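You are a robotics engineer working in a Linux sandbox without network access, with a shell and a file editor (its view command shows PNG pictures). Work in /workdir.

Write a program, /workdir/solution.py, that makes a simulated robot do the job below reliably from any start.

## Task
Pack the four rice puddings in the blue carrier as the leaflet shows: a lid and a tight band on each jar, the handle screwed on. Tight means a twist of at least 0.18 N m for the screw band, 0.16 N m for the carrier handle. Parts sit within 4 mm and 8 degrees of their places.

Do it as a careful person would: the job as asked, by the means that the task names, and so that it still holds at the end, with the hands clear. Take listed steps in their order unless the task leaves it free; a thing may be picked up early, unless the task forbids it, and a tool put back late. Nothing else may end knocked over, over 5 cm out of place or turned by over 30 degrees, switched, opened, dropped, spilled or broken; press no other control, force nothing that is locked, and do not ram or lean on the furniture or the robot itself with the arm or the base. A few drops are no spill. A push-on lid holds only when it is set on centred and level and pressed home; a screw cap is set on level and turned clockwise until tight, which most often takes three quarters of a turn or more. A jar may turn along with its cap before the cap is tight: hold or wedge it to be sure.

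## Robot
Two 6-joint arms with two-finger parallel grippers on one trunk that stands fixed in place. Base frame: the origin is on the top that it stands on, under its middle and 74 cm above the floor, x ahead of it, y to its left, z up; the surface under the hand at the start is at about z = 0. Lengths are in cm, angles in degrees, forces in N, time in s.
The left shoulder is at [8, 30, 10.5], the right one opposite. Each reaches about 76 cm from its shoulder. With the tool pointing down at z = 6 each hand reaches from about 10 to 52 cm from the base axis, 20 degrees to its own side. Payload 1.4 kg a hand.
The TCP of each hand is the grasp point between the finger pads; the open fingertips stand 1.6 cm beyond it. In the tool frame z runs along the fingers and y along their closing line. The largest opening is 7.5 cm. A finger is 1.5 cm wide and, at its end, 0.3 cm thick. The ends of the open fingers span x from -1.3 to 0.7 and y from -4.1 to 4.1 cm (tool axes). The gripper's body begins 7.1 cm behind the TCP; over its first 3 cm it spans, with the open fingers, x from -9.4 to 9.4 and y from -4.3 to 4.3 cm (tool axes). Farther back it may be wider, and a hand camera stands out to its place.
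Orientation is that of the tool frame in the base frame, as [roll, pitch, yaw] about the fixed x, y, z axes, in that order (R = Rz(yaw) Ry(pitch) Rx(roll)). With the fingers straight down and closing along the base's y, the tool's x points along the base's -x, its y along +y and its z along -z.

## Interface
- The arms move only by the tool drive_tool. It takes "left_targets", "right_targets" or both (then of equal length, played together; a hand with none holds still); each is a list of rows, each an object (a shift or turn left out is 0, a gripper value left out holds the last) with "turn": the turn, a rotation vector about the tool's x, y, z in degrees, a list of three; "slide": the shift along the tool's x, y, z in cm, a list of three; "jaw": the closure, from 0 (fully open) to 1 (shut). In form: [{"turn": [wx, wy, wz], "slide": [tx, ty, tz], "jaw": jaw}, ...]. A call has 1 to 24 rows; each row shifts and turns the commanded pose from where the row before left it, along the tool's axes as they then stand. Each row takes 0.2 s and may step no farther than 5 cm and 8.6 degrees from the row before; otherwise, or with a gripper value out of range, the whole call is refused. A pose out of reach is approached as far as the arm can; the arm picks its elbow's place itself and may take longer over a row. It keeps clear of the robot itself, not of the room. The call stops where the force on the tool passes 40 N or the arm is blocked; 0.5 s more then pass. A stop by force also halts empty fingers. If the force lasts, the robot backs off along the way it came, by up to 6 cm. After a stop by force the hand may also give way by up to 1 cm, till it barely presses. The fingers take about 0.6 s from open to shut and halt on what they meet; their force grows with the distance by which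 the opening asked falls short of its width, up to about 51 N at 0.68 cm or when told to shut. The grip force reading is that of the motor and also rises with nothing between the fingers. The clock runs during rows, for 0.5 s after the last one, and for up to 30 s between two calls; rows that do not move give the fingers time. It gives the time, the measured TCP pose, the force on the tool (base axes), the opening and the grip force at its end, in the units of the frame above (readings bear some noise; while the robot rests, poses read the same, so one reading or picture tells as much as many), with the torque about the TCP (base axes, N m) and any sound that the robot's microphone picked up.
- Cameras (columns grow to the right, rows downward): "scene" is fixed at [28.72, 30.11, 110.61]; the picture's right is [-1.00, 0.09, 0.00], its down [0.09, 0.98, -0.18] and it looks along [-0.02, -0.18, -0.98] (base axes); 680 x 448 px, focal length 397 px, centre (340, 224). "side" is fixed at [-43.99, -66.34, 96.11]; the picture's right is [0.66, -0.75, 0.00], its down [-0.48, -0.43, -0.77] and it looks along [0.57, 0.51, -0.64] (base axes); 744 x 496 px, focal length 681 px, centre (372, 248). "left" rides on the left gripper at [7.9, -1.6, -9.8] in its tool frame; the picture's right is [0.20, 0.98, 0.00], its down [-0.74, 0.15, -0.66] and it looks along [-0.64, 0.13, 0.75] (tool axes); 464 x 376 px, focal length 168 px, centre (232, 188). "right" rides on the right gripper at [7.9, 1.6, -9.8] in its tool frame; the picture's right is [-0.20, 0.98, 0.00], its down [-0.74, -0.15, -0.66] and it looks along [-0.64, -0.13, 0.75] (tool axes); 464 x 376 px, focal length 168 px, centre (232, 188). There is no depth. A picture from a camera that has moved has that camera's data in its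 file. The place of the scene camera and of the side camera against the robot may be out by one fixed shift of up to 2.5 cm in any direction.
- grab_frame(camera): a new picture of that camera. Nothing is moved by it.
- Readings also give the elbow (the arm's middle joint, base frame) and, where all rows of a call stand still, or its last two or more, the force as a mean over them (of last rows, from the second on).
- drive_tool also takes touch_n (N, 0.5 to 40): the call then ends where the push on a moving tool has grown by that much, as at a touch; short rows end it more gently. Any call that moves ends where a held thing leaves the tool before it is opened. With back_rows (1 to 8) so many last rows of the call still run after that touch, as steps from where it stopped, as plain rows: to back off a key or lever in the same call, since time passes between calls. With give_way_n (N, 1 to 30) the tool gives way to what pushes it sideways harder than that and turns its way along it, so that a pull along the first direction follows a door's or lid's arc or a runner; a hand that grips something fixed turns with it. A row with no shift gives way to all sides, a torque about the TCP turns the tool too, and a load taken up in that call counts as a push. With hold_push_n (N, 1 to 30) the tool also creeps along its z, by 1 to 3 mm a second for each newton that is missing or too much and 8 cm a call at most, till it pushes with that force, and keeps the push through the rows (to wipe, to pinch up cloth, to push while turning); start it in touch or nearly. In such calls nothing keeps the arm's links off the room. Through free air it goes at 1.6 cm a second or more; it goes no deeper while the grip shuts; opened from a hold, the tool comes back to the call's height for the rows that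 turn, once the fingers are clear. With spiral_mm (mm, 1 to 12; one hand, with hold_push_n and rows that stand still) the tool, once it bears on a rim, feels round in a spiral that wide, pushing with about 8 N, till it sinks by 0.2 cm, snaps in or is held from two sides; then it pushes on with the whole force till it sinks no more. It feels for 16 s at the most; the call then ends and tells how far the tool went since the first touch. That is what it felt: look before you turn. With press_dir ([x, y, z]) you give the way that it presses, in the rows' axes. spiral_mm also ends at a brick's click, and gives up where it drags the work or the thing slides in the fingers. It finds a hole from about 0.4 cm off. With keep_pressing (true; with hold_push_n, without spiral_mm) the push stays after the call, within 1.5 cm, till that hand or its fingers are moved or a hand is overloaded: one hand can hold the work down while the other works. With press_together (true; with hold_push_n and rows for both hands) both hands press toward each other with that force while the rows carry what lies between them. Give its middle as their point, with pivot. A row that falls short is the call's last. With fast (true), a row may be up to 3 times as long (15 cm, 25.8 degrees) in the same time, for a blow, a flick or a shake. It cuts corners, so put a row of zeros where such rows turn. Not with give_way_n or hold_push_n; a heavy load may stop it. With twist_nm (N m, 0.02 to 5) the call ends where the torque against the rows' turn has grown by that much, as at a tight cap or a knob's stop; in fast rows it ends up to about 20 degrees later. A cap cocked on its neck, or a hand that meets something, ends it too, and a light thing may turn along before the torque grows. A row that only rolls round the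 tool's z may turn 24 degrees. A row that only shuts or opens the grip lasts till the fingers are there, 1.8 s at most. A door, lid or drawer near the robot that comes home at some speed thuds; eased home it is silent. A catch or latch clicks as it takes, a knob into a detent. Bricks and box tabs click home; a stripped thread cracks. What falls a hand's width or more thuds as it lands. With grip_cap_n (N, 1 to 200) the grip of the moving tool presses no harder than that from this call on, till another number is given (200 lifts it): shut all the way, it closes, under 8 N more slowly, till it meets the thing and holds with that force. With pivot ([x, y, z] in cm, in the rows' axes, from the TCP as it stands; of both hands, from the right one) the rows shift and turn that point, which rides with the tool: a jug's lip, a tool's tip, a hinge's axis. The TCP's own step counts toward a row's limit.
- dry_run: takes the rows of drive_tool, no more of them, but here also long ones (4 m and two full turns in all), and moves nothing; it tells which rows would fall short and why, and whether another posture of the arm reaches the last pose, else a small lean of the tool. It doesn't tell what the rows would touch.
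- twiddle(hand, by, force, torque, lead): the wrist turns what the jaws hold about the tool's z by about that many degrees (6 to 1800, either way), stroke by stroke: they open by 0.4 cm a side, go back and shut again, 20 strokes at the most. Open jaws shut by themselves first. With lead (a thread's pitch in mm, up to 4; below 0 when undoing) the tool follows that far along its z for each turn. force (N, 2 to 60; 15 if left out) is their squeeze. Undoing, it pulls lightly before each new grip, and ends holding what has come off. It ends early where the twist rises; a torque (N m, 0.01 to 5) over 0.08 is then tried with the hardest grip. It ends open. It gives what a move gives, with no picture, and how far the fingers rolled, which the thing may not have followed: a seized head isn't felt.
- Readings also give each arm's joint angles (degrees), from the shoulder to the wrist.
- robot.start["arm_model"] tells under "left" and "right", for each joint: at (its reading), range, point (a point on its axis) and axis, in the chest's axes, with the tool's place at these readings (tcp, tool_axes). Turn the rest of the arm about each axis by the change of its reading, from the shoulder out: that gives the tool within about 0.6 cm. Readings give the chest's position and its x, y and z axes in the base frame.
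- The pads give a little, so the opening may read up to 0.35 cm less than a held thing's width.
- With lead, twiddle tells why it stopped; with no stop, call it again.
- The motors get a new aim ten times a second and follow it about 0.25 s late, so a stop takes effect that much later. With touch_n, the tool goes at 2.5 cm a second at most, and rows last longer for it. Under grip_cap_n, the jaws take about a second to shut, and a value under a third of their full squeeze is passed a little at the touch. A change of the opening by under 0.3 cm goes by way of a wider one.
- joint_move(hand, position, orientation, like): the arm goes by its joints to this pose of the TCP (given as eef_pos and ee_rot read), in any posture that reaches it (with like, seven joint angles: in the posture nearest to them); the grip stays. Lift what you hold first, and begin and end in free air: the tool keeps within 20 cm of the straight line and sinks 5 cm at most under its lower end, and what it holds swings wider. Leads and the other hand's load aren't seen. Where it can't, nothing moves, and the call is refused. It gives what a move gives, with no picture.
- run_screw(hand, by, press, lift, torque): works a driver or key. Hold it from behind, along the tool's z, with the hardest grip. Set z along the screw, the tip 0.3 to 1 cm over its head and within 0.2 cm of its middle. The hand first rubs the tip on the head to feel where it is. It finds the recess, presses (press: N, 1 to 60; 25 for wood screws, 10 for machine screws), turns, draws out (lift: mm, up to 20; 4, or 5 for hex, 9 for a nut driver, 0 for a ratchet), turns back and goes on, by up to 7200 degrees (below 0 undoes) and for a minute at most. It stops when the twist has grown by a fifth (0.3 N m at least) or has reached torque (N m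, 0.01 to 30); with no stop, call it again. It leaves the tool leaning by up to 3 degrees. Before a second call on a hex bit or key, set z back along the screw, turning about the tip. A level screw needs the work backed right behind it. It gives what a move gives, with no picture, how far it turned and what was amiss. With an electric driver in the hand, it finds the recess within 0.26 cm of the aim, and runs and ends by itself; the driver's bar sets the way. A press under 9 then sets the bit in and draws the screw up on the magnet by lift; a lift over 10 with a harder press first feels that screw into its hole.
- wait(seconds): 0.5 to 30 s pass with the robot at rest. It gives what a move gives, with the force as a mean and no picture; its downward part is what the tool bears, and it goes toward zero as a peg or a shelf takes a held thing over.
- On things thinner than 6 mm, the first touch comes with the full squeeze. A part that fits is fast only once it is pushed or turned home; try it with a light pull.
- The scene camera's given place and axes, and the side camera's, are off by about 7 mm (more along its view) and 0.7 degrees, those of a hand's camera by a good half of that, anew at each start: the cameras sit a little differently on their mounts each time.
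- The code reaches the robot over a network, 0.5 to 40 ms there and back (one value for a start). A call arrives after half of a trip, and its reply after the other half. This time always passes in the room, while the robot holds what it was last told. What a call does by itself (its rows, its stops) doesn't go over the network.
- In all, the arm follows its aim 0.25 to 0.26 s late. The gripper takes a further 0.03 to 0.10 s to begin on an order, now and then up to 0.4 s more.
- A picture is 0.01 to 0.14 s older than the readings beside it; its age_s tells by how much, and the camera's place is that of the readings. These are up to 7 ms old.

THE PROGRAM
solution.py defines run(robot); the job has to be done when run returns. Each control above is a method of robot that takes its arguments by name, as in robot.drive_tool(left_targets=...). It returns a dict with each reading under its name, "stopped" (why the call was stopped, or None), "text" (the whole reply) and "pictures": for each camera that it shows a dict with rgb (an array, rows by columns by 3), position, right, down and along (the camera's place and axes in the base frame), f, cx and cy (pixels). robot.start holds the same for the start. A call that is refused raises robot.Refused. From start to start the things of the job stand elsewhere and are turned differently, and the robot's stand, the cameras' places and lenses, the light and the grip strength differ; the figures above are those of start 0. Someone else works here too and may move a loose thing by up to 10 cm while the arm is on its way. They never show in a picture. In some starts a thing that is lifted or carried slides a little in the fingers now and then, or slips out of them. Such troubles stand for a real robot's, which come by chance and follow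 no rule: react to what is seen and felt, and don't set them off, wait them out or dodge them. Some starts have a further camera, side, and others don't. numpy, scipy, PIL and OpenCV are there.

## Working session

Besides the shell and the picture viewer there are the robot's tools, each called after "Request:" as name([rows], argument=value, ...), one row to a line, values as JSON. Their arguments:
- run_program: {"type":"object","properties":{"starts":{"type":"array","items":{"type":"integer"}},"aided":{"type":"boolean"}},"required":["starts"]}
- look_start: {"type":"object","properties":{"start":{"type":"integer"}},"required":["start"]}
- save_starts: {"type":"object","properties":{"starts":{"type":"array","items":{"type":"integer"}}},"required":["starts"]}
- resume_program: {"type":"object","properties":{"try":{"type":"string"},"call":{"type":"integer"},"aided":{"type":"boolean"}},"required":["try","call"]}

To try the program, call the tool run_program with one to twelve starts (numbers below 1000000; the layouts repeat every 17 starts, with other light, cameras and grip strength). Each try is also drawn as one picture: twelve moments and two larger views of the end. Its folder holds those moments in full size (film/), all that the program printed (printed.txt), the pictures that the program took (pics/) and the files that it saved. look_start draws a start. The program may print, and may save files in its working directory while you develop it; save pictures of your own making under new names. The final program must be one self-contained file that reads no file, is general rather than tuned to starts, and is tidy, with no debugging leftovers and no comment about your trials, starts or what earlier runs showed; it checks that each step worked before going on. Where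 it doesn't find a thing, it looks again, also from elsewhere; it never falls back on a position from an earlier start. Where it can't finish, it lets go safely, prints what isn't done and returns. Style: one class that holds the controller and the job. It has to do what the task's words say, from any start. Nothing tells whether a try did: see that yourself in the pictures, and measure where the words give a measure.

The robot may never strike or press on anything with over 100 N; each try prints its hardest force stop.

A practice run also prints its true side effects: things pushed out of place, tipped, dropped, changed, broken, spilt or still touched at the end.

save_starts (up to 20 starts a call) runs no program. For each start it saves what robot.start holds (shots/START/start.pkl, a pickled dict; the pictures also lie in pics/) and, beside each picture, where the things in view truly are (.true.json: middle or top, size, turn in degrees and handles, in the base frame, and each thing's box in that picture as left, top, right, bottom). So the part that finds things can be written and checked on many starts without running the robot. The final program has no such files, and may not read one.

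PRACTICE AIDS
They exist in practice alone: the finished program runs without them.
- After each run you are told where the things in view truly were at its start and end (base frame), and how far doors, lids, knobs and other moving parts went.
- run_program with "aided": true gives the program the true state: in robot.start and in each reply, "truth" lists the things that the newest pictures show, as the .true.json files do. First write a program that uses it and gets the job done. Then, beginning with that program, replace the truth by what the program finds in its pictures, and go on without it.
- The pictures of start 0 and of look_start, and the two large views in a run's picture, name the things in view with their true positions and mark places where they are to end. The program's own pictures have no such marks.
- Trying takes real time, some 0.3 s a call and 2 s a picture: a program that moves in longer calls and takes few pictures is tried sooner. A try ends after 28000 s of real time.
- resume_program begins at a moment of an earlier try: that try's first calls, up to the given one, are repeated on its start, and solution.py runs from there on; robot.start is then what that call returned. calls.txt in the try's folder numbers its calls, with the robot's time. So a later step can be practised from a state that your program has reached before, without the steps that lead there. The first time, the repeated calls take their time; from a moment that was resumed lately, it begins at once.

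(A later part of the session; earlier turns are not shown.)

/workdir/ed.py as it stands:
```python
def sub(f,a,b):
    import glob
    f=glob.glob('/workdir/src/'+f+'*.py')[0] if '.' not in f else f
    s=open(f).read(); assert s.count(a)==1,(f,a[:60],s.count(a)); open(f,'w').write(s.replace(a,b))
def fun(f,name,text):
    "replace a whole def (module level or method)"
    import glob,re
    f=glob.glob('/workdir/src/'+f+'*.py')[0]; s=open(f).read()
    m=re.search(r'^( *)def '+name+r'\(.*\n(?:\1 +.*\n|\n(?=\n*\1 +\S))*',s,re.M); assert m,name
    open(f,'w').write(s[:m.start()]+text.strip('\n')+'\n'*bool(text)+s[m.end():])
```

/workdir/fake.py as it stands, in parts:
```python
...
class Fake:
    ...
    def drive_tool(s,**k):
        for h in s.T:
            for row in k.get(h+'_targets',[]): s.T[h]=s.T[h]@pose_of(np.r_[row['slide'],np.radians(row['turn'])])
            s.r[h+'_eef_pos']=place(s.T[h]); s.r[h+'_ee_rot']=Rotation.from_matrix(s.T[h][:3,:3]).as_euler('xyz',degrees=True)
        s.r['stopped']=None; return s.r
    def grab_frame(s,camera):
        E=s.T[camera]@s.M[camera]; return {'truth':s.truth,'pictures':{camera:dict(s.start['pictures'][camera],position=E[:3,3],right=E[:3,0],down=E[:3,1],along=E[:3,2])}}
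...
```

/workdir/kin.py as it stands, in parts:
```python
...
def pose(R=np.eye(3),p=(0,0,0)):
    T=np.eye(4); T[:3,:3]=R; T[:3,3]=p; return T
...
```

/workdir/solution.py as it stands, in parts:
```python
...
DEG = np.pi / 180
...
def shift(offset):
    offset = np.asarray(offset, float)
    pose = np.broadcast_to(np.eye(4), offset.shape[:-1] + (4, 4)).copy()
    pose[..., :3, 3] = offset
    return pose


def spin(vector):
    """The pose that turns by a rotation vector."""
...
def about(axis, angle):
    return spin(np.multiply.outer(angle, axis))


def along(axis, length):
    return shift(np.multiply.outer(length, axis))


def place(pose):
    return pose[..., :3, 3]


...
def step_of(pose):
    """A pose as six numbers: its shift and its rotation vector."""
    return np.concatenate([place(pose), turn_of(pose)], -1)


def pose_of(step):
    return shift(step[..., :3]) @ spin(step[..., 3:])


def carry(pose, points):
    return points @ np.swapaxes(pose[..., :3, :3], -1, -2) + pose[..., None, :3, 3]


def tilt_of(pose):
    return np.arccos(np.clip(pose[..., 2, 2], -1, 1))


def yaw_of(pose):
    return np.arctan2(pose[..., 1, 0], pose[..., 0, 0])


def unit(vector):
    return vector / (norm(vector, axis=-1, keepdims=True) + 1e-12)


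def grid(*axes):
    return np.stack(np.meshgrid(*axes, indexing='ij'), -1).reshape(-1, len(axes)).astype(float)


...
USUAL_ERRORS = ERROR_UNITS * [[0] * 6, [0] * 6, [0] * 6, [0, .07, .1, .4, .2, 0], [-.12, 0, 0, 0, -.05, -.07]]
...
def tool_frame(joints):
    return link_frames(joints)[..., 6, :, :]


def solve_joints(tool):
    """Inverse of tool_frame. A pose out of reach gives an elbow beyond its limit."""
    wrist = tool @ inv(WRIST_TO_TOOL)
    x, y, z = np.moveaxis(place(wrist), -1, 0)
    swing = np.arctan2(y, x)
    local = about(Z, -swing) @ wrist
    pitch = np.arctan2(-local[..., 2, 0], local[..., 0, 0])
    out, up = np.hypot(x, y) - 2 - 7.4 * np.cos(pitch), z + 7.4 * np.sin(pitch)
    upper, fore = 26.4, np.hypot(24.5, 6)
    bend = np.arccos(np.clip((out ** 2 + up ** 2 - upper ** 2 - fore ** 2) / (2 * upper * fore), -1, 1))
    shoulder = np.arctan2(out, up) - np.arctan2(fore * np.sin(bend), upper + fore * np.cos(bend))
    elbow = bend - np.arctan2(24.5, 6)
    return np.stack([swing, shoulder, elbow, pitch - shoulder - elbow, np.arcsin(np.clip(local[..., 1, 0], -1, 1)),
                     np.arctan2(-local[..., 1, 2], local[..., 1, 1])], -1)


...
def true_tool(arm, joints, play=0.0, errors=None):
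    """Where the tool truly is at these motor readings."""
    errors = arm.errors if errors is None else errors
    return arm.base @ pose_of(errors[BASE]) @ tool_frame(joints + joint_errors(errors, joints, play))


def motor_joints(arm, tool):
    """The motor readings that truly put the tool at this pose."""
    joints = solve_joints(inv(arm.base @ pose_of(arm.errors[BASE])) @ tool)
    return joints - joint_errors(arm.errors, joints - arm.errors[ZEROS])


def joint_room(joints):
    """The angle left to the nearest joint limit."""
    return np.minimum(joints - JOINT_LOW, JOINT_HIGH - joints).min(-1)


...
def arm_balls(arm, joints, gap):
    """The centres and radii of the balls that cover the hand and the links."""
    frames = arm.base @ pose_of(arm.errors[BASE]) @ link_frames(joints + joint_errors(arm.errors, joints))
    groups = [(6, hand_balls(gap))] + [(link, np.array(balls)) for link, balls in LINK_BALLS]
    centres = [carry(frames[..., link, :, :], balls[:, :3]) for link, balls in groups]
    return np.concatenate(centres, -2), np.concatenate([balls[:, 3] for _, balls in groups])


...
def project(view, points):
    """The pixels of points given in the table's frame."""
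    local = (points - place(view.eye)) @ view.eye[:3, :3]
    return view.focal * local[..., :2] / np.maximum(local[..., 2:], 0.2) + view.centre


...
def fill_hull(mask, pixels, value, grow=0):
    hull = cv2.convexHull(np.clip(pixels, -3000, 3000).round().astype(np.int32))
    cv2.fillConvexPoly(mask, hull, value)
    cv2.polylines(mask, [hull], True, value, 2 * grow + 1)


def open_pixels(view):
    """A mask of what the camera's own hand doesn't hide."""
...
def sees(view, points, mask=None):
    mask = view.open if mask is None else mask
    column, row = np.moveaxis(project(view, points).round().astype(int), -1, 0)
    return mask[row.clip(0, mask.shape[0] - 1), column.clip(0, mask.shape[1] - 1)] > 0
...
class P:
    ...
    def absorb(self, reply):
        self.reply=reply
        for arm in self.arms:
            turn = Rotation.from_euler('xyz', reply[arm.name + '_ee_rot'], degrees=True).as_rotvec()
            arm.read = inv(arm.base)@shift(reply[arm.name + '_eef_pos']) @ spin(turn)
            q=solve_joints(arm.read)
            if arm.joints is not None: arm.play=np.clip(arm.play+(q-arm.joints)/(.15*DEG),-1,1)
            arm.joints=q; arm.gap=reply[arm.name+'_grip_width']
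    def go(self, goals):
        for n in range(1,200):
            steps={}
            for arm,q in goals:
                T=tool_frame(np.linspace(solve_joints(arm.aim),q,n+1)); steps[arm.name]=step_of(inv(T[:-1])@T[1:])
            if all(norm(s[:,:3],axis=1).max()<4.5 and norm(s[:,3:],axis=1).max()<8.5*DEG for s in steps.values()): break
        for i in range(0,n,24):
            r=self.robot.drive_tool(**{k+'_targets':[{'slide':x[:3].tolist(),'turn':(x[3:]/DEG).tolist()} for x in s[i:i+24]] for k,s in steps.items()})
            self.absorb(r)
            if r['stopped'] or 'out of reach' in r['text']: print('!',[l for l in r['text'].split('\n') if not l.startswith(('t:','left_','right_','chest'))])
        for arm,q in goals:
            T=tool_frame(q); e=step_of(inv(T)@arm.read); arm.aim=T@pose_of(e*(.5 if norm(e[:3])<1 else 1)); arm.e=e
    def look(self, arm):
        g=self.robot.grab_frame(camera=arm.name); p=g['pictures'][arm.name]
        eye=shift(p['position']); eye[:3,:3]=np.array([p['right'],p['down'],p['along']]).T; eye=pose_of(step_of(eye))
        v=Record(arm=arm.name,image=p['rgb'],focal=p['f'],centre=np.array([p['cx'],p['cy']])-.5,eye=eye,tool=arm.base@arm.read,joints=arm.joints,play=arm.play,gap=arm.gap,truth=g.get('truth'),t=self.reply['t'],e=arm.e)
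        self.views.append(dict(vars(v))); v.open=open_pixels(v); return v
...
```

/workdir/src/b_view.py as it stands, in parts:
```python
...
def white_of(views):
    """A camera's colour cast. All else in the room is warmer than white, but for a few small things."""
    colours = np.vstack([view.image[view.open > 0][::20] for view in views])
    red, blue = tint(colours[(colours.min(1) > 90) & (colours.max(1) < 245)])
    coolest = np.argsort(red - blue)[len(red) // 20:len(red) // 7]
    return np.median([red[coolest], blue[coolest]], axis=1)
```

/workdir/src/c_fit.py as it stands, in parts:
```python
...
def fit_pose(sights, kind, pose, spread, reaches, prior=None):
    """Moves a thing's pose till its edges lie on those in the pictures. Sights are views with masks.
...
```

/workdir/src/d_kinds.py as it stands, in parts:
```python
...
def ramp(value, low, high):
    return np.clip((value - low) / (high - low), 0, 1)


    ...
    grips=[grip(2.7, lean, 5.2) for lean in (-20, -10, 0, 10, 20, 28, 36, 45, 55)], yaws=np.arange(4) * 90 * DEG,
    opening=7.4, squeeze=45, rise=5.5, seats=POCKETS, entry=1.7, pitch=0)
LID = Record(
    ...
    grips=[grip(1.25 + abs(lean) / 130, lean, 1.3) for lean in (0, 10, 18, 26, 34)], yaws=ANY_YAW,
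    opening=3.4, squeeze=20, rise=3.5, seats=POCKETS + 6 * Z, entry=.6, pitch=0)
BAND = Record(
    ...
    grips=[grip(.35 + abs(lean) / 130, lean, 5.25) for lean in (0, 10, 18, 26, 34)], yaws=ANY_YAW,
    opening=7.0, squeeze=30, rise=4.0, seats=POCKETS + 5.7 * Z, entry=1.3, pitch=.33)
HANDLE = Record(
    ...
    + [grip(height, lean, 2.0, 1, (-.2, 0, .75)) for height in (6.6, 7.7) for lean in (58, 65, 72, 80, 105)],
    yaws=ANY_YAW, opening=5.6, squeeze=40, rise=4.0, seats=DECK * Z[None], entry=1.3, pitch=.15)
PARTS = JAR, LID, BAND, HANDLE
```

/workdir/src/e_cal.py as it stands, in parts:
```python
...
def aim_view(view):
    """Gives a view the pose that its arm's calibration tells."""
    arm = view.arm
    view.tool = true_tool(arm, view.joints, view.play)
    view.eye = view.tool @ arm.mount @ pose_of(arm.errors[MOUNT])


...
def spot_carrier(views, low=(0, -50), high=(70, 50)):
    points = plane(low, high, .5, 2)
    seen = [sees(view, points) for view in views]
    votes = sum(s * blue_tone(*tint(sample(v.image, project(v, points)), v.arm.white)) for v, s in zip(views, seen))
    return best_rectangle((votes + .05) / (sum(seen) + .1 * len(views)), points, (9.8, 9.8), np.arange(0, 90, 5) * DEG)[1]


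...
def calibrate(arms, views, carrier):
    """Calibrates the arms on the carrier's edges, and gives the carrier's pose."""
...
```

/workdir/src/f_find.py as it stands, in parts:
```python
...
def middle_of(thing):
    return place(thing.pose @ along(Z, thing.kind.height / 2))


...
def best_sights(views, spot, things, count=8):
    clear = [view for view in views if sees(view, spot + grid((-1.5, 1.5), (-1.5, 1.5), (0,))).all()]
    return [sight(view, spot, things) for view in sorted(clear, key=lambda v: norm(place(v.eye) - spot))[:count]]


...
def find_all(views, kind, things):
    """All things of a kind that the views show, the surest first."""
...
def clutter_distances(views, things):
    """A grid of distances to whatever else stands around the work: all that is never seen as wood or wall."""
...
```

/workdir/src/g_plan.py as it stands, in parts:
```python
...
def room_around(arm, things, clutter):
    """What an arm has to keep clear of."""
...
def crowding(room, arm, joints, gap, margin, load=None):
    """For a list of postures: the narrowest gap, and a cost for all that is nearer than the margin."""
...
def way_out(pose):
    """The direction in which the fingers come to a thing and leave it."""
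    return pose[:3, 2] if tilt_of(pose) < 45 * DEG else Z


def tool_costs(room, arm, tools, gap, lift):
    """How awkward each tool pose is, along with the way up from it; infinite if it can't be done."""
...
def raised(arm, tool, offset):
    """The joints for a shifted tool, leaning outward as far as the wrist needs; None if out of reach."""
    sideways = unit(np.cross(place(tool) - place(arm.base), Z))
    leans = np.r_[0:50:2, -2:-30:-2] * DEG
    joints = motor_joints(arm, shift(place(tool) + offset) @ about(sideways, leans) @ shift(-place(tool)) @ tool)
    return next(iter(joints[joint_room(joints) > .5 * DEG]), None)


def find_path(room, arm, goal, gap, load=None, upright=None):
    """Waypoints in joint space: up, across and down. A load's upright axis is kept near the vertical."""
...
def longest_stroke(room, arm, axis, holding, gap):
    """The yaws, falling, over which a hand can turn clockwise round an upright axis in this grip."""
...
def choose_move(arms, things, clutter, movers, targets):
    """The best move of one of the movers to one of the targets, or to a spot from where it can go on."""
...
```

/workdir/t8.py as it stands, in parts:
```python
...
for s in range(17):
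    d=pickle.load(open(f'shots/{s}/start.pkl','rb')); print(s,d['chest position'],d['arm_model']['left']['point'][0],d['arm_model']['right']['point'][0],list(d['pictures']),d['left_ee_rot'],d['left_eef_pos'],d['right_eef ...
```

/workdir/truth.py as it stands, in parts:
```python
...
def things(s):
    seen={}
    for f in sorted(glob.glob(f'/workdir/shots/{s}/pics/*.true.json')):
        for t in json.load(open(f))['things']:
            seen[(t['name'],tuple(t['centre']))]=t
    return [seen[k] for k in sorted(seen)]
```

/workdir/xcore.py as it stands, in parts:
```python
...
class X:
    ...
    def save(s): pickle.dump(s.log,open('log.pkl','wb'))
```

```bash
cd /workdir && cat > src/h_job.py <<'E'


# -------------------------------------------------------------------------------------- the job

# Postures of the left arm; the right one mirrors them.
RAISED = np.array([0, 10, -15, 70, 0, 0]) * DEG
PARKED = np.array([32, -35, 15, 65, 0, 0]) * DEG
SURVEY = np.array([[-20, 0, 8, 65, -35, -85], [-10, -25, 15, 80, -40, -40], [-25, 0, -10, 80, -25, -10],
                   [-30, 5, -10, 70, -15, 40], [-30, 2, 5, 75, 35, 90], [6, -15, 23, 75, 35, 90],
                   [5, -10, 10, 75, 30, 95], [11, 10, -15, 80, 0, 55], [10, -5, 0, 75, -35, -40],
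                   [25, -10, 18, 70, -35, -85]]) * DEG
TIGHT = 0.26


class PuddingPacker:
    """Drives the two arms and does the job. A step that doesn't work out raises RuntimeError."""

    def __init__(self, robot):
        self.robot = robot
        self.dice = np.random.default_rng(0)
        self.carrier = Record(kind=CARRIER, pose=None, seat=None)
        self.things = [self.carrier]
        self.clutter = None
        self.arms = []
        for name, side in (('left', 1), ('right', -1)):
            mirror = np.array([side, 1, 1, 1, side, side])
            foot = np.multiply(robot.start['arm_model'][name]['point'][0], [1, 1, 0])
            self.arms.append(Record(name=name, mirror=mirror, parked=PARKED * mirror, base=shift(foot + 10.5 * Z),
                                    errors=USUAL_ERRORS, mount=None, joints=np.zeros(6), play=np.zeros(6), failures=[]))
        self.absorb(robot.start)
        for arm, other in zip(self.arms, self.arms[::-1]):
            arm.other, arm.aim = other, arm.read

    # ---- moving

    def absorb(self, reply):
        for arm in self.arms:
            turn = Rotation.from_euler('xyz', reply[arm.name + '_ee_rot'], degrees=True).as_rotvec()
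            arm.read = inv(arm.base) @ shift(reply[arm.name + '_eef_pos']) @ spin(turn)
            joints = solve_joints(arm.read)
            arm.play = np.clip(arm.play + (joints - arm.joints) / (.15 * DEG), -1, 1)
            arm.joints, arm.gap = joints, reply[arm.name + '_grip_width']
            arm.tool = true_tool(arm, arm.joints, arm.play)

    def drive(self, paths, pace=1.0, trust=.5, gap=None, **limits):
        """Leads arms along dense paths of motor poses, and gives the reason if they don't get there.

        The aim is the pose that the standing command would give in free air; trust says how far
        the reading at the end corrects it.
        """
        rows = {}
        for arm, path in paths:
            steps = step_of(inv(path[:-1]) @ path[1:])
            run = np.r_[0, np.cumsum(np.maximum(norm(steps[:, :3], axis=1) / 4.4, norm(steps[:, 3:], axis=1) / (7.8 * DEG)))]
            marks = np.searchsorted(run, np.linspace(0, run[-1], 2 + int(run[-1] / pace))[:-1])
            poses = path[np.r_[marks, -1]]
            rows[arm.name + '_targets'] = [{'slide': step[:3].tolist(), 'turn': (step[3:] / DEG).tolist()}
                                           for step in step_of(inv(poses[:-1]) @ poses[1:])]
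            if gap is not None:
                rows[arm.name + '_targets'][0]['jaw'] = 1 - gap / 7.5
        count, trouble = 1 + max(map(len, rows.values())), None
        rows = {name: own + [{'slide': [0, 0, 0]}] * (count - len(own)) for name, own in rows.items()}
        for first in range(0, count, 24):
            reply = self.robot.drive_tool(**{name: own[first:first + 24] for name, own in rows.items()}, **limits)
            self.absorb(reply)
            trouble = reply['stopped'] or ('out of reach' if 'out of reach' in reply['text'] else None)
            if trouble:
                break
        for arm, path in paths:
            arm.aim = arm.read if trouble else path[-1] @ pose_of(trust * step_of(inv(path[-1]) @ arm.read))
        return trouble

    def swing(self, *routes, **options):
        """Moves arms by their joints; each route is an arm and its postures."""
        paths = []
        for arm, postures in routes:
            postures = [solve_joints(arm.aim), *postures]
            path = tool_frame(np.vstack([np.linspace(a, b, 500)[1:] for a, b in zip(postures, postures[1:])]))
            paths.append((arm, np.concatenate([[arm.aim], path])))
        return self.drive(paths, **options)

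    def glide(self, arm, tool, **options):
        """Moves the tool in a straight line."""
        step = step_of(inv(arm.aim) @ tool_frame(motor_joints(arm, tool)))
        return self.drive([(arm, arm.aim @ pose_of(np.linspace(0, step, 200)))], **options)

    def settle(self, arm, tool):
        """Works off the joints' lag in free air."""
        for _ in range(4):
            miss = place(arm.tool) - place(tool)
            if norm(miss[:2]) < .06 and abs(miss[2]) < .12:
                break
            if self.glide(arm, tool, pace=.2):
                raise RuntimeError('the hand was stopped near its goal')

    def room(self, arm, *ignored):
        return room_around(arm, [thing for thing in self.things if not any(thing is each for each in ignored)], self.clutter)

    def travel(self, arm, goal, gap=None, hold=None):
        """Takes the hand, with what it holds, over everything to a posture."""
        if goal is None:
            path = None
        elif hold:
            corners = np.vstack([part.corners[::4] for part in hold.thing.kind.pieces])
            path = find_path(self.room(arm, hold.thing), arm, goal, arm.gap, carry(hold.pose, corners),
                             hold.pose[:3, 2] if hold.thing.kind is JAR else None)
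        else:
            path = find_path(self.room(arm), arm, goal, max(gap or 0, arm.gap))
        trouble = self.swing((arm, path), gap=gap, pace=.7 if hold else 1) if path else 'no free way'
        if trouble:
            raise RuntimeError(f'the {arm.name} hand did not arrive: {trouble}')

    def park(self, arm):
        if abs(arm.joints - arm.parked).max() > 5 * DEG:
            self.travel(arm, arm.parked)

    def withdraw(self, arm, way):
        """Draws the hand back, straight as long as the wrist allows."""
        postures = [raised(arm, arm.tool, share * way) for share in np.linspace(.2, 1, 5)]
        return self.swing((arm, [arm.joints] + [joints for joints in postures if joints is not None]), pace=.35)

    def set_jaws(self, arm, gap, squeeze=200):
        rows = [{'jaw': float(np.clip(1 - gap / 7.5, 0, 1))}, {'slide': [0, 0, 0]}]
        self.absorb(self.robot.drive_tool(**{arm.name + '_targets': rows}, grip_cap_n=squeeze))

    # ---- looking

    def look(self, arm):
        picture = self.robot.grab_frame(camera=arm.name)['pictures'][arm.name]
        if arm.mount is None:
            turn = Rotation.from_matrix(np.transpose([picture[key] for key in ('right', 'down', 'along')]))
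            arm.mount = inv(arm.base @ arm.read) @ shift(picture['position']) @ spin(turn.as_rotvec())
        view = Record(arm=arm, image=np.ascontiguousarray(picture['rgb'], np.uint8), focal=picture['f'],
                      centre=np.array([picture['cx'], picture['cy']]) - .5, joints=arm.joints, play=arm.play, gap=arm.gap)
        aim_view(view)
        view.open = open_pixels(view)
        return view

    def tour(self):
        """Views of the whole table; no two tours look from quite the same places."""
        views = []
        postures = SURVEY + self.dice.uniform([-3, -4, -3, -6, -6, -12], [2, 0, 0, 2, 6, 12], SURVEY.shape) * DEG
        for pair in [*zip(postures, np.roll(postures, -5, axis=0)), (PARKED, PARKED)]:
            if self.swing(*[(arm, [joints * arm.mirror]) for arm, joints in zip(self.arms, pair)], gap=7.5):
                raise RuntimeError('an arm was stopped while looking round')
            views += [self.look(arm) for arm in self.arms]
        return views

    def circle_carrier(self, arm):
        """Views of the carrier from postures that differ as much as they can."""
        sample_view, views = self.look(arm), []
        for joints in carrier_postures(sample_view, self.carrier.pose, self.dice) + [arm.parked]:
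            for lift in np.array([0, 4, 8, 12]) * DEG:
                middle = (arm.joints + joints) / 2 - [0, lift, lift, 0, 0, 0]
                centres, radii = arm_balls(arm, np.linspace([arm.joints, joints], middle, 6), 7.5)
                if (centres[..., 2] - radii)[..., :-3].min() > 14.8:
                    break
            if self.swing((arm, [middle, joints])):
                raise RuntimeError('an arm was stopped while looking at the carrier')
            views.append(self.look(arm))
        return views

    def prepare(self):
        """Finds the carrier, calibrates the arms on it and takes stock."""
        self.swing(*[(arm, [np.r_[arm.joints[0], RAISED[1:]]]) for arm in self.arms])
        views = self.tour()
        for arm in self.arms:
            arm.white = white_of([view for view in views if view.arm is arm])
        self.carrier.pose = spot_carrier(views)
        for arm in self.arms:
            views += self.circle_carrier(arm)
        self.carrier.pose = calibrate(self.arms, views, self.carrier.pose)
        if min(sum(view.arm is arm and view.miss < 6 for view in views) for arm in self.arms) < 7:
            raise RuntimeError('the carrier was not seen well enough')
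        self.take_stock(views)

    def seated(self, kind=None):
        return [thing for thing in self.things if thing.seat is not None and (kind is None or thing.kind is kind)]

    def seat_pose(self, kind, seat):
        return self.carrier.pose @ shift(kind.seats[seat])

    def locate_carrier(self, views):
        """Measures where the carrier stands now; what is in it goes along."""
        sights = [(view, uncovered(view, [thing for thing in self.things if any(thing.kind is kind for kind in PARTS)]))
                  for view in views]
        old = self.carrier.pose
        fit = fit_pose(sights, CARRIER, old, (1, 1, .06, .15, .15, 5), (4, 3, 2, 1.2, 1))
        if fit.score < .4:
            guess = spot_carrier(views, place(old) - 25, place(old) + 25)
            guess = max(guess @ about(Z, JAR.yaws), key=lambda pose: pose[:3, 0] @ old[:3, 0])
            fit = fit_pose(sights, CARRIER, guess, (3, 3, .06, .15, .15, 10), (9, 7, 5, 3, 2, 1.2, 1))
        if fit.score < .35:
            raise RuntimeError('the carrier is not where it was')
        self.carrier.pose = shift(place(fit.pose) * [1, 1, 0]) @ about(Z, yaw_of(fit.pose))
        for thing in self.seated():
            thing.pose = self.carrier.pose @ inv(old) @ thing.pose
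        return fit

    def measure(self, views, thing, spread):
        others = [other for other in self.things if other is not thing]
        return fit_pose([sight(view, middle_of(thing), others) for view in views], thing.kind, thing.pose, spread,
                        (5, 3, 2, 1.2, 1, 1))

    def check_seat(self, views, thing):
        """Tells whether a thing is seen to sit in its place."""
        fit = self.measure(views, thing, (.3, .3, .3, 5, 5, 3))
        offset = step_of(inv(self.seat_pose(thing.kind, thing.seat)) @ fit.pose)
        return fit.score > .3 and norm(offset[:2]) < .45 and abs(offset[2]) < .45 and tilt_of(fit.pose) < 7 * DEG

    def take_stock(self, views):
        """Finds all that lies loose on the table."""
        self.things = [self.carrier] + self.seated()
        for kind in (BOARD, HANDLE, JAR, LID, BAND):
            wanted = kind.count - len(self.seated(kind))
            for thing in find_all(views, kind, self.things) if wanted else ():
                rivals = [other for other in self.things[1:] if (other.kind is BOARD) == (kind is BOARD)]
                apart = all(norm((middle_of(other) - middle_of(thing))[:2]) > (20 if kind is BOARD else 3.5) for other in rivals)
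                if wanted and apart and thing.score > .5:
                    thing.seat = None
                    self.things.append(thing)
                    wanted -= 1
        self.clutter = clutter_distances(views, self.things)

    def survey(self):
        for arm in self.arms:
            self.park(arm)
        views = self.tour()
        self.things = [self.carrier] + self.seated()
        self.locate_carrier([view for view, _ in best_sights(views, middle_of(self.carrier), [])])
        for thing in self.seated():
            if not self.check_seat([view for view, _ in best_sights(views, middle_of(thing), [])], thing):
                thing.seat = None
        self.take_stock(views)

    # ---- handling

    def take_hold(self, arm, thing, grip, tool):
        """From above a thing: goes down to it and grips it."""
        if self.glide(arm, tool, pace=.12, touch_n=14):
            arm.failures.append(tool)
            raise RuntimeError(f'the fingers did not get down to the {thing.kind.name}')
        self.settle(arm, tool)
        self.set_jaws(arm, 0, thing.kind.squeeze)
        if abs(arm.gap - grip.width) > .45:
            arm.failures.append(tool)
            raise RuntimeError(f'the fingers missed the {thing.kind.name}')

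    def pick(self, move):
        """Lifts a thing, and gives the hold on it; or nothing, if it has been moved."""
        arm, thing, kind = move.arm, move.thing, move.thing.kind
        self.park(arm.other)
        self.travel(arm, raised(arm, move.tool, kind.rise * way_out(thing.pose)), kind.opening)
        fit = self.measure([self.look(arm)], thing, (1, 1, .08, .5, .5, 10))
        if fit.score < .35:
            raise RuntimeError(f'the {kind.name} is not where it was')
        tool, thing.pose = fit.pose @ inv(thing.pose) @ move.tool, fit.pose
        if norm(place(tool) - place(move.tool)) > .8:
            return None
        self.take_hold(arm, thing, move.grip, tool)
        return Record(thing=thing, pose=inv(move.grip.pose), grip=move.grip)

    def measure_hold(self, view, hold):
        kind = hold.thing.kind
        fit = fit_pose([(view, view.open)], kind, view.tool @ hold.pose, (.4, .05, .3, 1.5, 8, 1), (7, 4, 3, 2, 1.2, 1))
        if view.gap < hold.grip.width - .8:
            raise RuntimeError(f'the {kind.name} has slipped out')
        hold.pose, hold.thing.pose = inv(view.tool) @ fit.pose, fit.pose
        return fit

    def lower(self, arm, tool, entry):
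        """Lowers the tool to its pose step by step, and tells whether it got there with no more than a light push."""
        self.settle(arm, along(Z, entry + .35) @ tool)
        for height in [h for h in (entry - .55, entry - 1.2) if h > 0] + [-.3]:
            trouble = self.glide(arm, along(Z, height) @ tool, pace=.08, trust=0)
            if trouble or arm.tool[2, 3] - tool[2, 3] > max(height + .38, .22):
                return False
        return True

    def put(self, arm, hold, seat, target):
        """Carries a thing to a seat or to a spot and sets it down there, still held."""
        thing, kind = hold.thing, hold.thing.kind
        entry = .2 if seat is None else kind.entry
        under = [other for other in self.seated() if norm((place(other.pose) - place(target))[:2]) < 2]
        turns = along(Z, kind.travel * (seat is not None)) @ about(Z, kind.yaws)
        turn = turns[tool_costs(self.room(arm, thing, *under), arm, target @ turns @ inv(hold.pose), kind.opening, 3 * Z).argmin()]
        self.travel(arm, raised(arm, target @ turn @ inv(hold.pose), (entry + 1.5) * Z), hold=hold)
        for _ in range(5):
            view = self.look(arm)
            self.measure_hold(view, hold)
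            if seat is not None:
                self.locate_carrier([view])
                target = self.seat_pose(kind, seat)
            tool = target @ turn @ inv(hold.pose)
            if self.lower(arm, tool, entry):
                thing.pose, thing.seat, thing.turned, thing.done = target @ turn, seat, 0.0, not kind.pitch
                return
            self.glide(arm, along(Z, entry + 1.5) @ tool, pace=.2)
        raise RuntimeError(f'the {kind.name} does not go into its place')

    def let_go(self, arm, kind):
        self.set_jaws(arm, kind.opening, kind.squeeze)
        self.withdraw(arm, kind.rise * Z)

    def bring(self, kind):
        """Moves one loose thing to a free seat, or a step nearer to it."""
        taken = [thing.seat for thing in self.seated(kind)]
        movers = [thing for thing in self.things if thing.kind is kind and thing.seat is None]
        targets = {seat: self.seat_pose(kind, seat) for seat in range(kind.count) if seat not in taken}
        move = choose_move(self.arms, self.things, self.clutter, movers, targets) if movers else None
        if not move:
            raise RuntimeError(f'no {kind.name} is seen within reach')
        hold = self.pick(move)
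        if not hold:
            return
        arm, thing = move.arm, move.thing
        self.withdraw(arm, 3 * way_out(thing.pose))
        self.put(arm, hold, move.seat, move.target)
        if kind.pitch and thing.seat is not None:
            self.stroke(arm, thing, inv(hold.pose))
        self.let_go(arm, kind)
        if thing.seat is not None and not self.check_seat([self.look(arm)], thing) and not kind.pitch:
            raise RuntimeError(f'the {kind.name} does not sit right')

    def stack_room(self, arm, thing):
        return self.room(arm, *[other for other in self.seated() if norm((place(other.pose) - place(thing.pose))[:2]) < 2])

    def stroke(self, arm, thing, holding):
        """Turns a gripped thing clockwise as far as the arm can, and tells whether the twist stopped it."""
        kind, axis = thing.kind, shift(place(thing.pose))
        start = yaw_of(arm.tool @ inv(holding))
        turns = np.arange(0, 190, .5) * DEG
        sink = kind.pitch * turns / (2 * np.pi) + .25 * ramp(turns, 0, 10 * DEG)
        joints = motor_joints(arm, axis @ along(Z, -sink) @ about(Z, start - turns) @ holding)
        able = (joint_room(joints[::10]) > DEG) & (crowding(self.stack_room(arm, thing), arm, joints[::10], kind.opening, 1)[0] > .1)
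        count = 10 * (np.r_[able[1:], False].argmin()) + 1
        trouble = self.drive([(arm, np.concatenate([[arm.aim], tool_frame(joints[:count])]))], pace=.8, trust=0, twist_nm=TIGHT)
        turned = (start - yaw_of(arm.tool @ inv(holding)) + 1) % (2 * np.pi) - 1
        thing.turned += turned
        height = max(kind.travel - kind.pitch * thing.turned / (2 * np.pi), 0)
        thing.pose = self.seat_pose(kind, thing.seat) @ along(Z, height)
        return trouble, turned

    def screw(self, thing):
        """Turns a seated thing, stroke by stroke, till the twist stops it twice at the same angle."""
        kind, options = thing.kind, []
        for arm in self.arms:
            for grip in (grip for grip in kind.grips if grip.lean < 50):
                yaws = longest_stroke(self.stack_room(arm, thing), arm, shift(place(thing.pose)), grip.pose, kind.opening)
                options.append((min(len(yaws), 24) - 3 * grip.cost + 3 * (abs(arm.joints - arm.parked).max() > .1), arm, grip, yaws))
        _, arm, grip, yaws = max(options, key=lambda option: option[0])
        if len(yaws) < 4:
            raise RuntimeError(f'there is no room to turn the {kind.name}')
        self.park(arm.other)
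        self.travel(arm, raised(arm, shift(place(thing.pose)) @ about(Z, yaws[0]) @ grip.pose, kind.rise * Z), kind.opening)
        self.locate_carrier([self.look(arm)])
        stops = 0
        while True:
            self.take_hold(arm, thing, grip, shift(place(thing.pose)) @ about(Z, yaws[0]) @ grip.pose)
            trouble, turned = self.stroke(arm, thing, grip.pose)
            stops = 0 if not trouble else stops + 1 if turned < 20 * DEG else 1
            self.set_jaws(arm, kind.opening, kind.squeeze)
            if stops == 2 or thing.turned > 6 * 360 * DEG:
                break
            back = shift(place(thing.pose)) @ about(Z, np.linspace(yaws[0] - turned, yaws[0], 400)) @ grip.pose
            self.drive([(arm, np.concatenate([[arm.aim], tool_frame(motor_joints(arm, back))]))])
        self.withdraw(arm, kind.rise * Z)
        view = self.look(arm)
        self.locate_carrier([view])
        thing.done = True
        if not self.check_seat([view], thing):
            raise RuntimeError(f'the {kind.name} does not sit right')

    # ---- the whole job

    def missing(self):
        counts = [(kind, kind.count - sum(thing.done for thing in self.seated(kind))) for kind in PARTS]
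        return [(kind, count) for kind, count in counts if count]

    def advance(self):
        kind = self.missing()[0][0]
        loose = [thing for thing in self.seated(kind) if not thing.done]
        if loose:
            self.screw(loose[0])
        else:
            self.bring(kind)

    def clear_hands(self):
        for arm in self.arms:
            if abs(arm.joints - arm.parked).max() > 5 * DEG:
                self.set_jaws(arm, min(arm.gap + 2, 7.5))
                self.withdraw(arm, 6 * Z)
                self.park(arm)

    def run(self):
        setbacks, unsure = 0, True
        while self.missing() and setbacks < 4:
            try:
                if self.clutter is None:
                    self.prepare()
                elif unsure:
                    self.clear_hands()
                    self.survey()
                unsure = False
                self.advance()
            except RuntimeError as setback:
                print(f'Looking again: {setback}.')
                setbacks, unsure = setbacks + 1, True
        self.clear_hands()
        for kind, count in self.missing():
            print(f'Not done: {count} of {kind.count} {kind.name}.')


def run(robot):
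    PuddingPacker(robot).run()
E
python - <<'E'
from ed import *
fun('f','sight','''
def uncovered(view, things):
    """A mask of where a view shows neither the hand nor any of these things."""
    mask = view.open.copy()
    for thing in things:
        for part in thing.kind.pieces:
            fill_hull(mask, project(view, carry(thing.pose, part.corners)), 0, grow=1)
    return mask


def sight(view, spot, things):
    """A view with a mask of what neither the hand nor any tall thing in front of the spot hides."""
    eye = place(view.eye)
    return view, uncovered(view, [thing for thing in things if thing.kind.height > 3
                                  and norm((middle_of(thing) - spot)[:2]) > 3
                                  and 0 < (middle_of(thing) - eye) @ unit(spot - eye) < norm(spot - eye)])
''')
sub('d',"entry=1.7, pitch=0)","entry=1.7, pitch=0, travel=0)")
sub('d',"entry=.6, pitch=0)","entry=.6, pitch=0, travel=0)")
sub('d',"entry=1.3, pitch=.33)","entry=.9, pitch=.33, travel=.42)")
sub('d',"entry=1.3, pitch=.15)","entry=.8, pitch=.15, travel=.5)")
open('src/e_cal.py','a').write('''

def carrier_postures(view, carrier, dice):
    """Ten safe postures, as unlike as can be, in which the camera of this view sees the whole carrier."""
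    arm, marks = view.arm, carry(carrier, grid((-10.5, 0, 10.5), (-10.5, 0, 10.5), (3,)))
    joints = dice.uniform([-80, -30, -50, 25, -45, -110], [15, 50, 45, 82, 45, 110], (16000, 6)) * DEG * arm.mirror
    tools = np.concatenate([true_tool(arm, batch) for batch in np.split(joints, 8)])
    seen = carry(view.tool @ inv(tools), marks)
    joints = joints[(sees(view, seen).sum(1) >= 8) & (norm(seen[:, 4] - place(view.eye), axis=1) < 38) & (tools[:, 2, 2] < -.6)]
    centres, radii = arm_balls(arm, joints, 7.5)
    x, y, z = np.moveaxis(centres, -1, 0)
    safe = (((z - radii)[:, :-3].min(1) > 15.5) & ((x + radii - .5 * z).max(1) < marks[:, 0].max())
            & ((abs(y) + radii).max(1) < 48) & ((np.hypot(x, y) - radii).min(1) > 10)
            & ((norm(centres[..., :2] - arm.base[:2, 3], axis=2) - radii)[:, :-9].min(1) > 12))
    for centre, radius in zip(*arm_balls(arm.other, arm.other.joints, 7.5)):
        safe &= (norm(centres - centre, axis=2) - radii).min(1) > radius + 6
    joints, chosen = joints[safe][:300], [arm.joints]
    for _ in range(min(10, len(joints))):
        chosen.append(joints[norm((joints[:, None] - chosen) * [1, 1, 1, 1, 1, .7], axis=2).min(1).argmax()])
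    return sorted(chosen[1:], key=lambda posture: posture[5])
''')
E
cat > tail.py <<'E'


# ================= dev only
import pickle, time, traceback
np.set_printoptions(precision=2, suppress=True, linewidth=250)
NAMES = {'jar': 'pudding jar', 'lid': 'pudding jar lid', 'band': 'screw band', 'handle': 'carrier handle', 'carrier': 'jar carrier'}
class Spy:
    def __init__(s, robot, job): s.robot = robot; s.start = robot.start; s.Refused = robot.Refused; s.job = job; s.n = 0; s.r = robot.start; s.truth = None; s.calls = []
    def __getattr__(s, name):
        def f(**k):
            r = getattr(s.robot, name)(**k); s.n += 1
            if name == 'grab_frame': s.truth = r.get('truth')
            elif name != 'dry_run':
                s.r = r; s.calls.append((k, {a: b for a, b in r.items() if a not in ('pictures', 'truth', 'text')}))
                extra = [l for l in r['text'].split('\n') if not l.startswith(('t:', 'left_', 'right_', 'chest')) and 'joints allow' not in l and 'mean' not in l]
                if extra: s.job.log('   !', extra)
            return r
        return f
class Dev(PuddingPacker):
    def __init__(s, robot):
        s.out = open('log.txt', 'w'); s.saved = []; s.G = None; s.moves = []
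        super().__init__(Spy(robot, s))
    def log(s, *a): print('%4.0f #%d' % (s.robot.r['t'], s.robot.n), *a, file=s.out, flush=True)
    def tr(s, kind, pose):
        "truth minus belief, both relative to the carrier"
        T = s.robot.truth
        if not T: return ''
        tc = [t for t in T if t['name'] == 'jar carrier']
        if tc and (s.G is None or norm(place(pose)[:2] - place(s.carrier.pose)[:2]) < 9):
            tc = tc[0]; C = s.carrier.pose
            G = shift(place(C)) @ about(Z, ((yaw_of(C) / DEG - tc['yaw'] + 45) % 90 - 45) * DEG) @ shift([-tc['centre'][0], -tc['centre'][1], 0])
            if s.G is None: s.G = G
        else: G = s.G
        L = [t for t in T if t['name'] == NAMES[kind.name]]
        if G is None or not L: return 'truth?'
        m = place(pose @ along(Z, kind.height / 2)); t = min(L, key=lambda t: norm(carry(G, np.array([t['centre']]))[0] - m))
        return 'TRUE d%s z%.1f tilt %s yaw %s' % (carry(G, np.array([t['centre']]))[0] - m, t['centre'][2], t['tilt'], t['yaw'])
    def drive(s, paths, **k):
        pre = [(a.aim, a.joints) for a, _ in paths]; r = super().drive(paths, **k)
        for (a, p), b in zip(paths, pre): s.moves.append(dict(arm=a.name, aim0=b[0], q0=b[1], path=solve_joints(p[np.linspace(0, len(p) - 1, 30).astype(int)]), q=a.joints, k=k, r=r, n=s.robot.n, gap=a.gap, by=traceback.extract_stack()[-3].name))
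        return r
    def look(s, arm):
        v = super().look(arm); d = dict(vars(v), arm=arm.name, open=None, truth=s.robot.truth, n=s.robot.n, by=traceback.extract_stack()[-2].name, things=[(t.kind.name, t.pose, t.seat) for t in s.things])
        with open('views.pkl', 'ab') as f: pickle.dump(d, f)
        return v
    def take_stock(s, views):
        t0 = time.process_time(); super().take_stock(views)
        pickle.dump([dict(errors=a.errors, mount=a.mount, white=a.white) for a in s.arms], open('cal.pkl', 'wb')); np.save('clutter.npy', s.clutter)
        s.log('STOCK', ' '.join('%s(%.0f,%.0f t%.0f %.2f)' % (t.kind.name[:2], *place(t.pose)[:2], tilt_of(t.pose) / DEG, t.score) for t in s.things[1:] if t.seat is None), 'cpu %.0f' % (time.process_time() - t0), [sum(v.arm is a and getattr(v, 'miss', 9) < 6 for v in views) for a in s.arms])
    def locate_carrier(s, views):
        old = s.carrier.pose; f = super().locate_carrier(views); d = step_of(inv(old) @ f.pose)
        s.log('  carrier %.2f n%d' % (f.score, f.count), place(f.pose) - place(old), '%.1f' % (d[5] / DEG), [(t['centre'], t['yaw']) for t in s.robot.truth or [] if t['name'] == 'jar carrier']); return f
    def measure(s, views, thing, spread):
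        f = super().measure(views, thing, spread); s.log('  measure', thing.kind.name, '%.2f n%d' % (f.score, f.count), place(f.pose) - place(thing.pose), 'tilt %.1f' % (tilt_of(f.pose) / DEG), s.tr(thing.kind, f.pose)); return f
    def measure_hold(s, view, hold):
        f = super().measure_hold(view, hold); d = step_of(hold.grip.pose @ hold.pose)
        s.log('  hold %.2f n%d' % (f.score, f.count), d[:3], (d[3:] / DEG).round(1), 'gap', view.gap, 'tilt %.1f' % (tilt_of(f.pose) / DEG), s.tr(hold.thing.kind, f.pose)); return f
    def pick(s, move):
        s.log('PICK', move.thing.kind.name, move.arm.name, 'lean', move.grip.lean, 'cost %.1f' % move.cost, place(move.thing.pose), 'seat', move.seat, place(move.target), (motor_joints(move.arm, move.tool) / DEG).round()); return super().pick(move)
    def take_hold(s, arm, thing, grip, tool):
        try: return super().take_hold(arm, thing, grip, tool)
        finally: s.log('  grip', arm.gap, s.robot.r[arm.name + '_finger_force'], place(arm.tool) - place(tool))
    def glide(s, arm, tool, **k):
        r = super().glide(arm, tool, **k)
        if s.goal is not None: s.log('    low cmd %.2f' % (tool[2, 3] - s.goal[2, 3]), place(arm.tool) - place(s.goal), 'F', s.robot.r[arm.name + '_contact_force'])
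        return r
    goal = None
    def lower(s, arm, tool, *a, **k):
        s.goal = tool
        try: r = super().lower(arm, tool, *a, **k); s.log('  lower', r); return r
        finally: s.goal = None
    def stroke(s, arm, thing, *a):
        r = super().stroke(arm, thing, *a); s.log('  stroke', arm.name, r[0] and r[0][:12], '%.0f total %.0f' % (r[1] / DEG, thing.turned / DEG), 'z %.2f' % arm.tool[2, 3], 'M', s.robot.r[arm.name + '_wrist_torque'], 'F', s.robot.r[arm.name + '_contact_force'], arm.gap); return r
    def advance(s):
        try: super().advance()
        except Exception as e: s.log('SETBACK', repr(e)); raise
def run(robot):
    t = time.time(); job = Dev(robot)
    try: job.run()
    finally:
        pickle.dump((job.robot.calls, job.moves), open('calls.pkl', 'wb')); print('real %.0f cpu %.0f' % (time.time() - t, time.process_time()))
E
cat > mk.sh <<'E'
#!/bin/bash
cd /workdir; if [ "$1" = final ]; then cat src/*.py > solution.py; else cat src/*.py tail.py > solution.py; fi; python -m py_compile solution.py
E
chmod +x mk.sh; ./mk.sh; python -m pyflakes solution.py 2>&1 | head; df -h /workdir | tail -1
```

```text
python3.13: No module named pyflakes
/dev/vda        252G  2.2G   79G   3% /
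```

Request:
run_program(starts=[10,9], aided=true)

```text
start 10: the program ran to its end; ended at 424 s after 327 calls; force stops 1, the hardest at 41 N; side effects: none; picture: runs/010_start10/film.png
truly, at the start (base frame, cm): jar carrier middle [35.2, 6.1, 2.0], turned -83.0 degrees; pudding jar middle [36.7, 27.4, 4.3], turned 161.0 degrees; pudding jar lid middle [54.8, -27.4, 1.1], turned 149.0 degrees; pudding jar middle [28.7, 45.3, 4.3], turned -107.0 degrees; pudding jar lid middle [43.5, -13.2, 2.1], turned -55.0 degrees; pudding jar middle [17.8, 9.8, 3.3], turned 73.0 degrees; pudding jar lid middle [25.6, -17.1, 2.1], turned -69.0 degrees; pudding jar middle [26.5, 30.7, 4.3], turned 47.0 degrees; pudding jar lid middle [18.5, -24.9, 1.1], turned 82.0 degrees; screw band middle [29.3, -36.6, 1.8], turned -85.0 degrees; screw band middle [46.1, -21.5, 1.8], turned 8.0 degrees; screw band middle [43.1, -33.2, 1.8], turned 78.0 degrees; screw band middle [17.4, -14.9, 0.8], turned -148.0 degrees; carrier handle middle [33.5, -43.1, 6.1], turned -155.0 degrees; lid board middle [35.5, -26.0, 1.0], turned -90.0 degrees; pudding board middle [35.7, 34.1, 0.5], turned -84.0 degrees
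truly, at the end (base frame, cm): jar carrier middle [35.1, -0.1, 2.0], turned -81.0 degrees; pudding jar middle [31.3, -5.4, 4.3], turned 98.0 degrees; pudding jar lid middle [54.8, -27.4, 1.1], turned 149.0 degrees; pudding jar middle [29.6, -14.5, 2.6], turned -114.0 degrees; pudding jar lid middle [44.0, -16.7, 2.1], turned -52.0 degrees; pudding jar middle [40.4, -3.8, 4.3], turned 9.0 degrees; pudding jar lid middle [26.4, -21.7, 2.1], turned -66.0 degrees; pudding jar middle [30.5, 0.0, 6.1], turned 12.0 degrees; pudding jar lid middle [18.5, -24.9, 1.1], turned 82.0 degrees; screw band middle [31.2, -40.8, 1.8], turned -82.0 degrees; screw band middle [47.1, -24.8, 1.8], turned 11.0 degrees; screw band middle [44.8, -36.6, 1.8], turned 81.0 degrees; screw band middle [17.4, -14.9, 0.8], turned -148.0 degrees; carrier handle middle [33.9, -44.5, 6.1], turned -154.0 degrees; pudding board middle [35.7, 34.1, 0.5], turned -84.0 degrees; napkin middle [34.5, -57.9, 2.1], its own corners [[37.2, -50.3, 0.1], [42.2, -58.4, 0.1], [32.9, -69.1, 0.1], [26.0, -62.7, 0.1]], 27% lying open
Looking again: the jar does not go into its place.
Looking again: the hand was stopped near its goal.
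Looking again: the jar does not go into its place.
Looking again: the fingers did not get down to the jar.
Not done: 3 of 4 jar.
Not done: 4 of 4 lid.
Not done: 4 of 4 band.
Not done: 1 of 1 handle.
real 487 cpu 39

start 9: the program ran to its end; ended at 403 s after 334 calls; force stops 0; side effects: none; picture: runs/010_start9/film.png
truly, at the start (base frame, cm): jar carrier middle [34.4, 5.4, 2.0], turned -86.0 degrees; pudding jar middle [47.5, 44.3, 4.3], turned -101.0 degrees; pudding jar lid middle [47.4, -12.7, 2.1], turned -54.0 degrees; pudding jar middle [38.4, 49.4, 4.3], turned 70.0 degrees; pudding jar lid middle [17.4, -9.4, 1.1], turned -145.0 degrees; pudding jar middle [22.4, 29.4, 4.3], turned 84.0 degrees; pudding jar lid middle [38.7, -10.2, 2.1], turned 24.0 degrees; pudding jar middle [42.0, 24.1, 4.3], turned -19.0 degrees; pudding jar lid middle [17.2, -1.9, 1.1], turned 5.0 degrees; screw band middle [15.6, -21.9, 0.8], turned 58.0 degrees; screw band middle [37.5, -23.5, 1.8], turned 75.0 degrees; screw band middle [24.0, -29.0, 1.8], turned 64.0 degrees; screw band middle [46.4, -30.8, 1.8], turned -64.0 degrees; carrier handle middle [49.9, -4.8, 6.1], turned -98.0 degrees; pudding board middle [35.5, 37.0, 0.5], turned -90.0 degrees; lid board middle [35.5, -21.0, 1.0], turned -90.0 degrees
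truly, at the end (base frame, cm): jar carrier middle [34.7, 2.8, 2.0], turned -92.0 degrees; pudding jar middle [29.9, -1.6, 4.3], turned 178.0 degrees; pudding jar lid middle [47.4, -12.7, 2.1], turned -54.0 degrees; pudding jar middle [40.2, 6.7, 5.2], turned 3.0 degrees; pudding jar lid middle [17.4, -9.4, 1.1], turned -145.0 degrees; pudding jar middle [37.4, 17.5, 2.6], turned 12.0 degrees; pudding jar lid middle [38.7, -10.2, 2.1], turned 24.0 degrees; pudding jar middle [39.1, -1.9, 4.3], turned -2.0 degrees; pudding jar lid middle [17.2, -1.9, 1.1], turned 5.0 degrees; screw band middle [15.6, -21.9, 0.8], turned 58.0 degrees; screw band middle [37.5, -23.5, 1.8], turned 75.0 degrees; screw band middle [24.0, -29.0, 1.8], turned 64.0 degrees; screw band middle [46.4, -30.8, 1.8], turned -64.0 degrees; carrier handle middle [49.9, -4.8, 6.1], turned -98.0 degrees; napkin middle [34.5, -52.9, 2.1], its own corners [[37.2, -45.3, 0.1], [42.2, -53.4, 0.1], [32.9, -64.1, 0.1], [26.0, -57.7, 0.1]], 27% lying open; pudding board middle [35.5, 37.0, 0.5], turned -90.0 degrees
Looking again: the jar does not go into its place.
Looking again: the jar does not go into its place.
Looking again: the hand was stopped near its goal.
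Looking again: no jar is seen within reach.
Not done: 3 of 4 jar.
Not done: 4 of 4 lid.
Not done: 4 of 4 band.
Not done: 1 of 1 handle.
real 458 cpu 39
```

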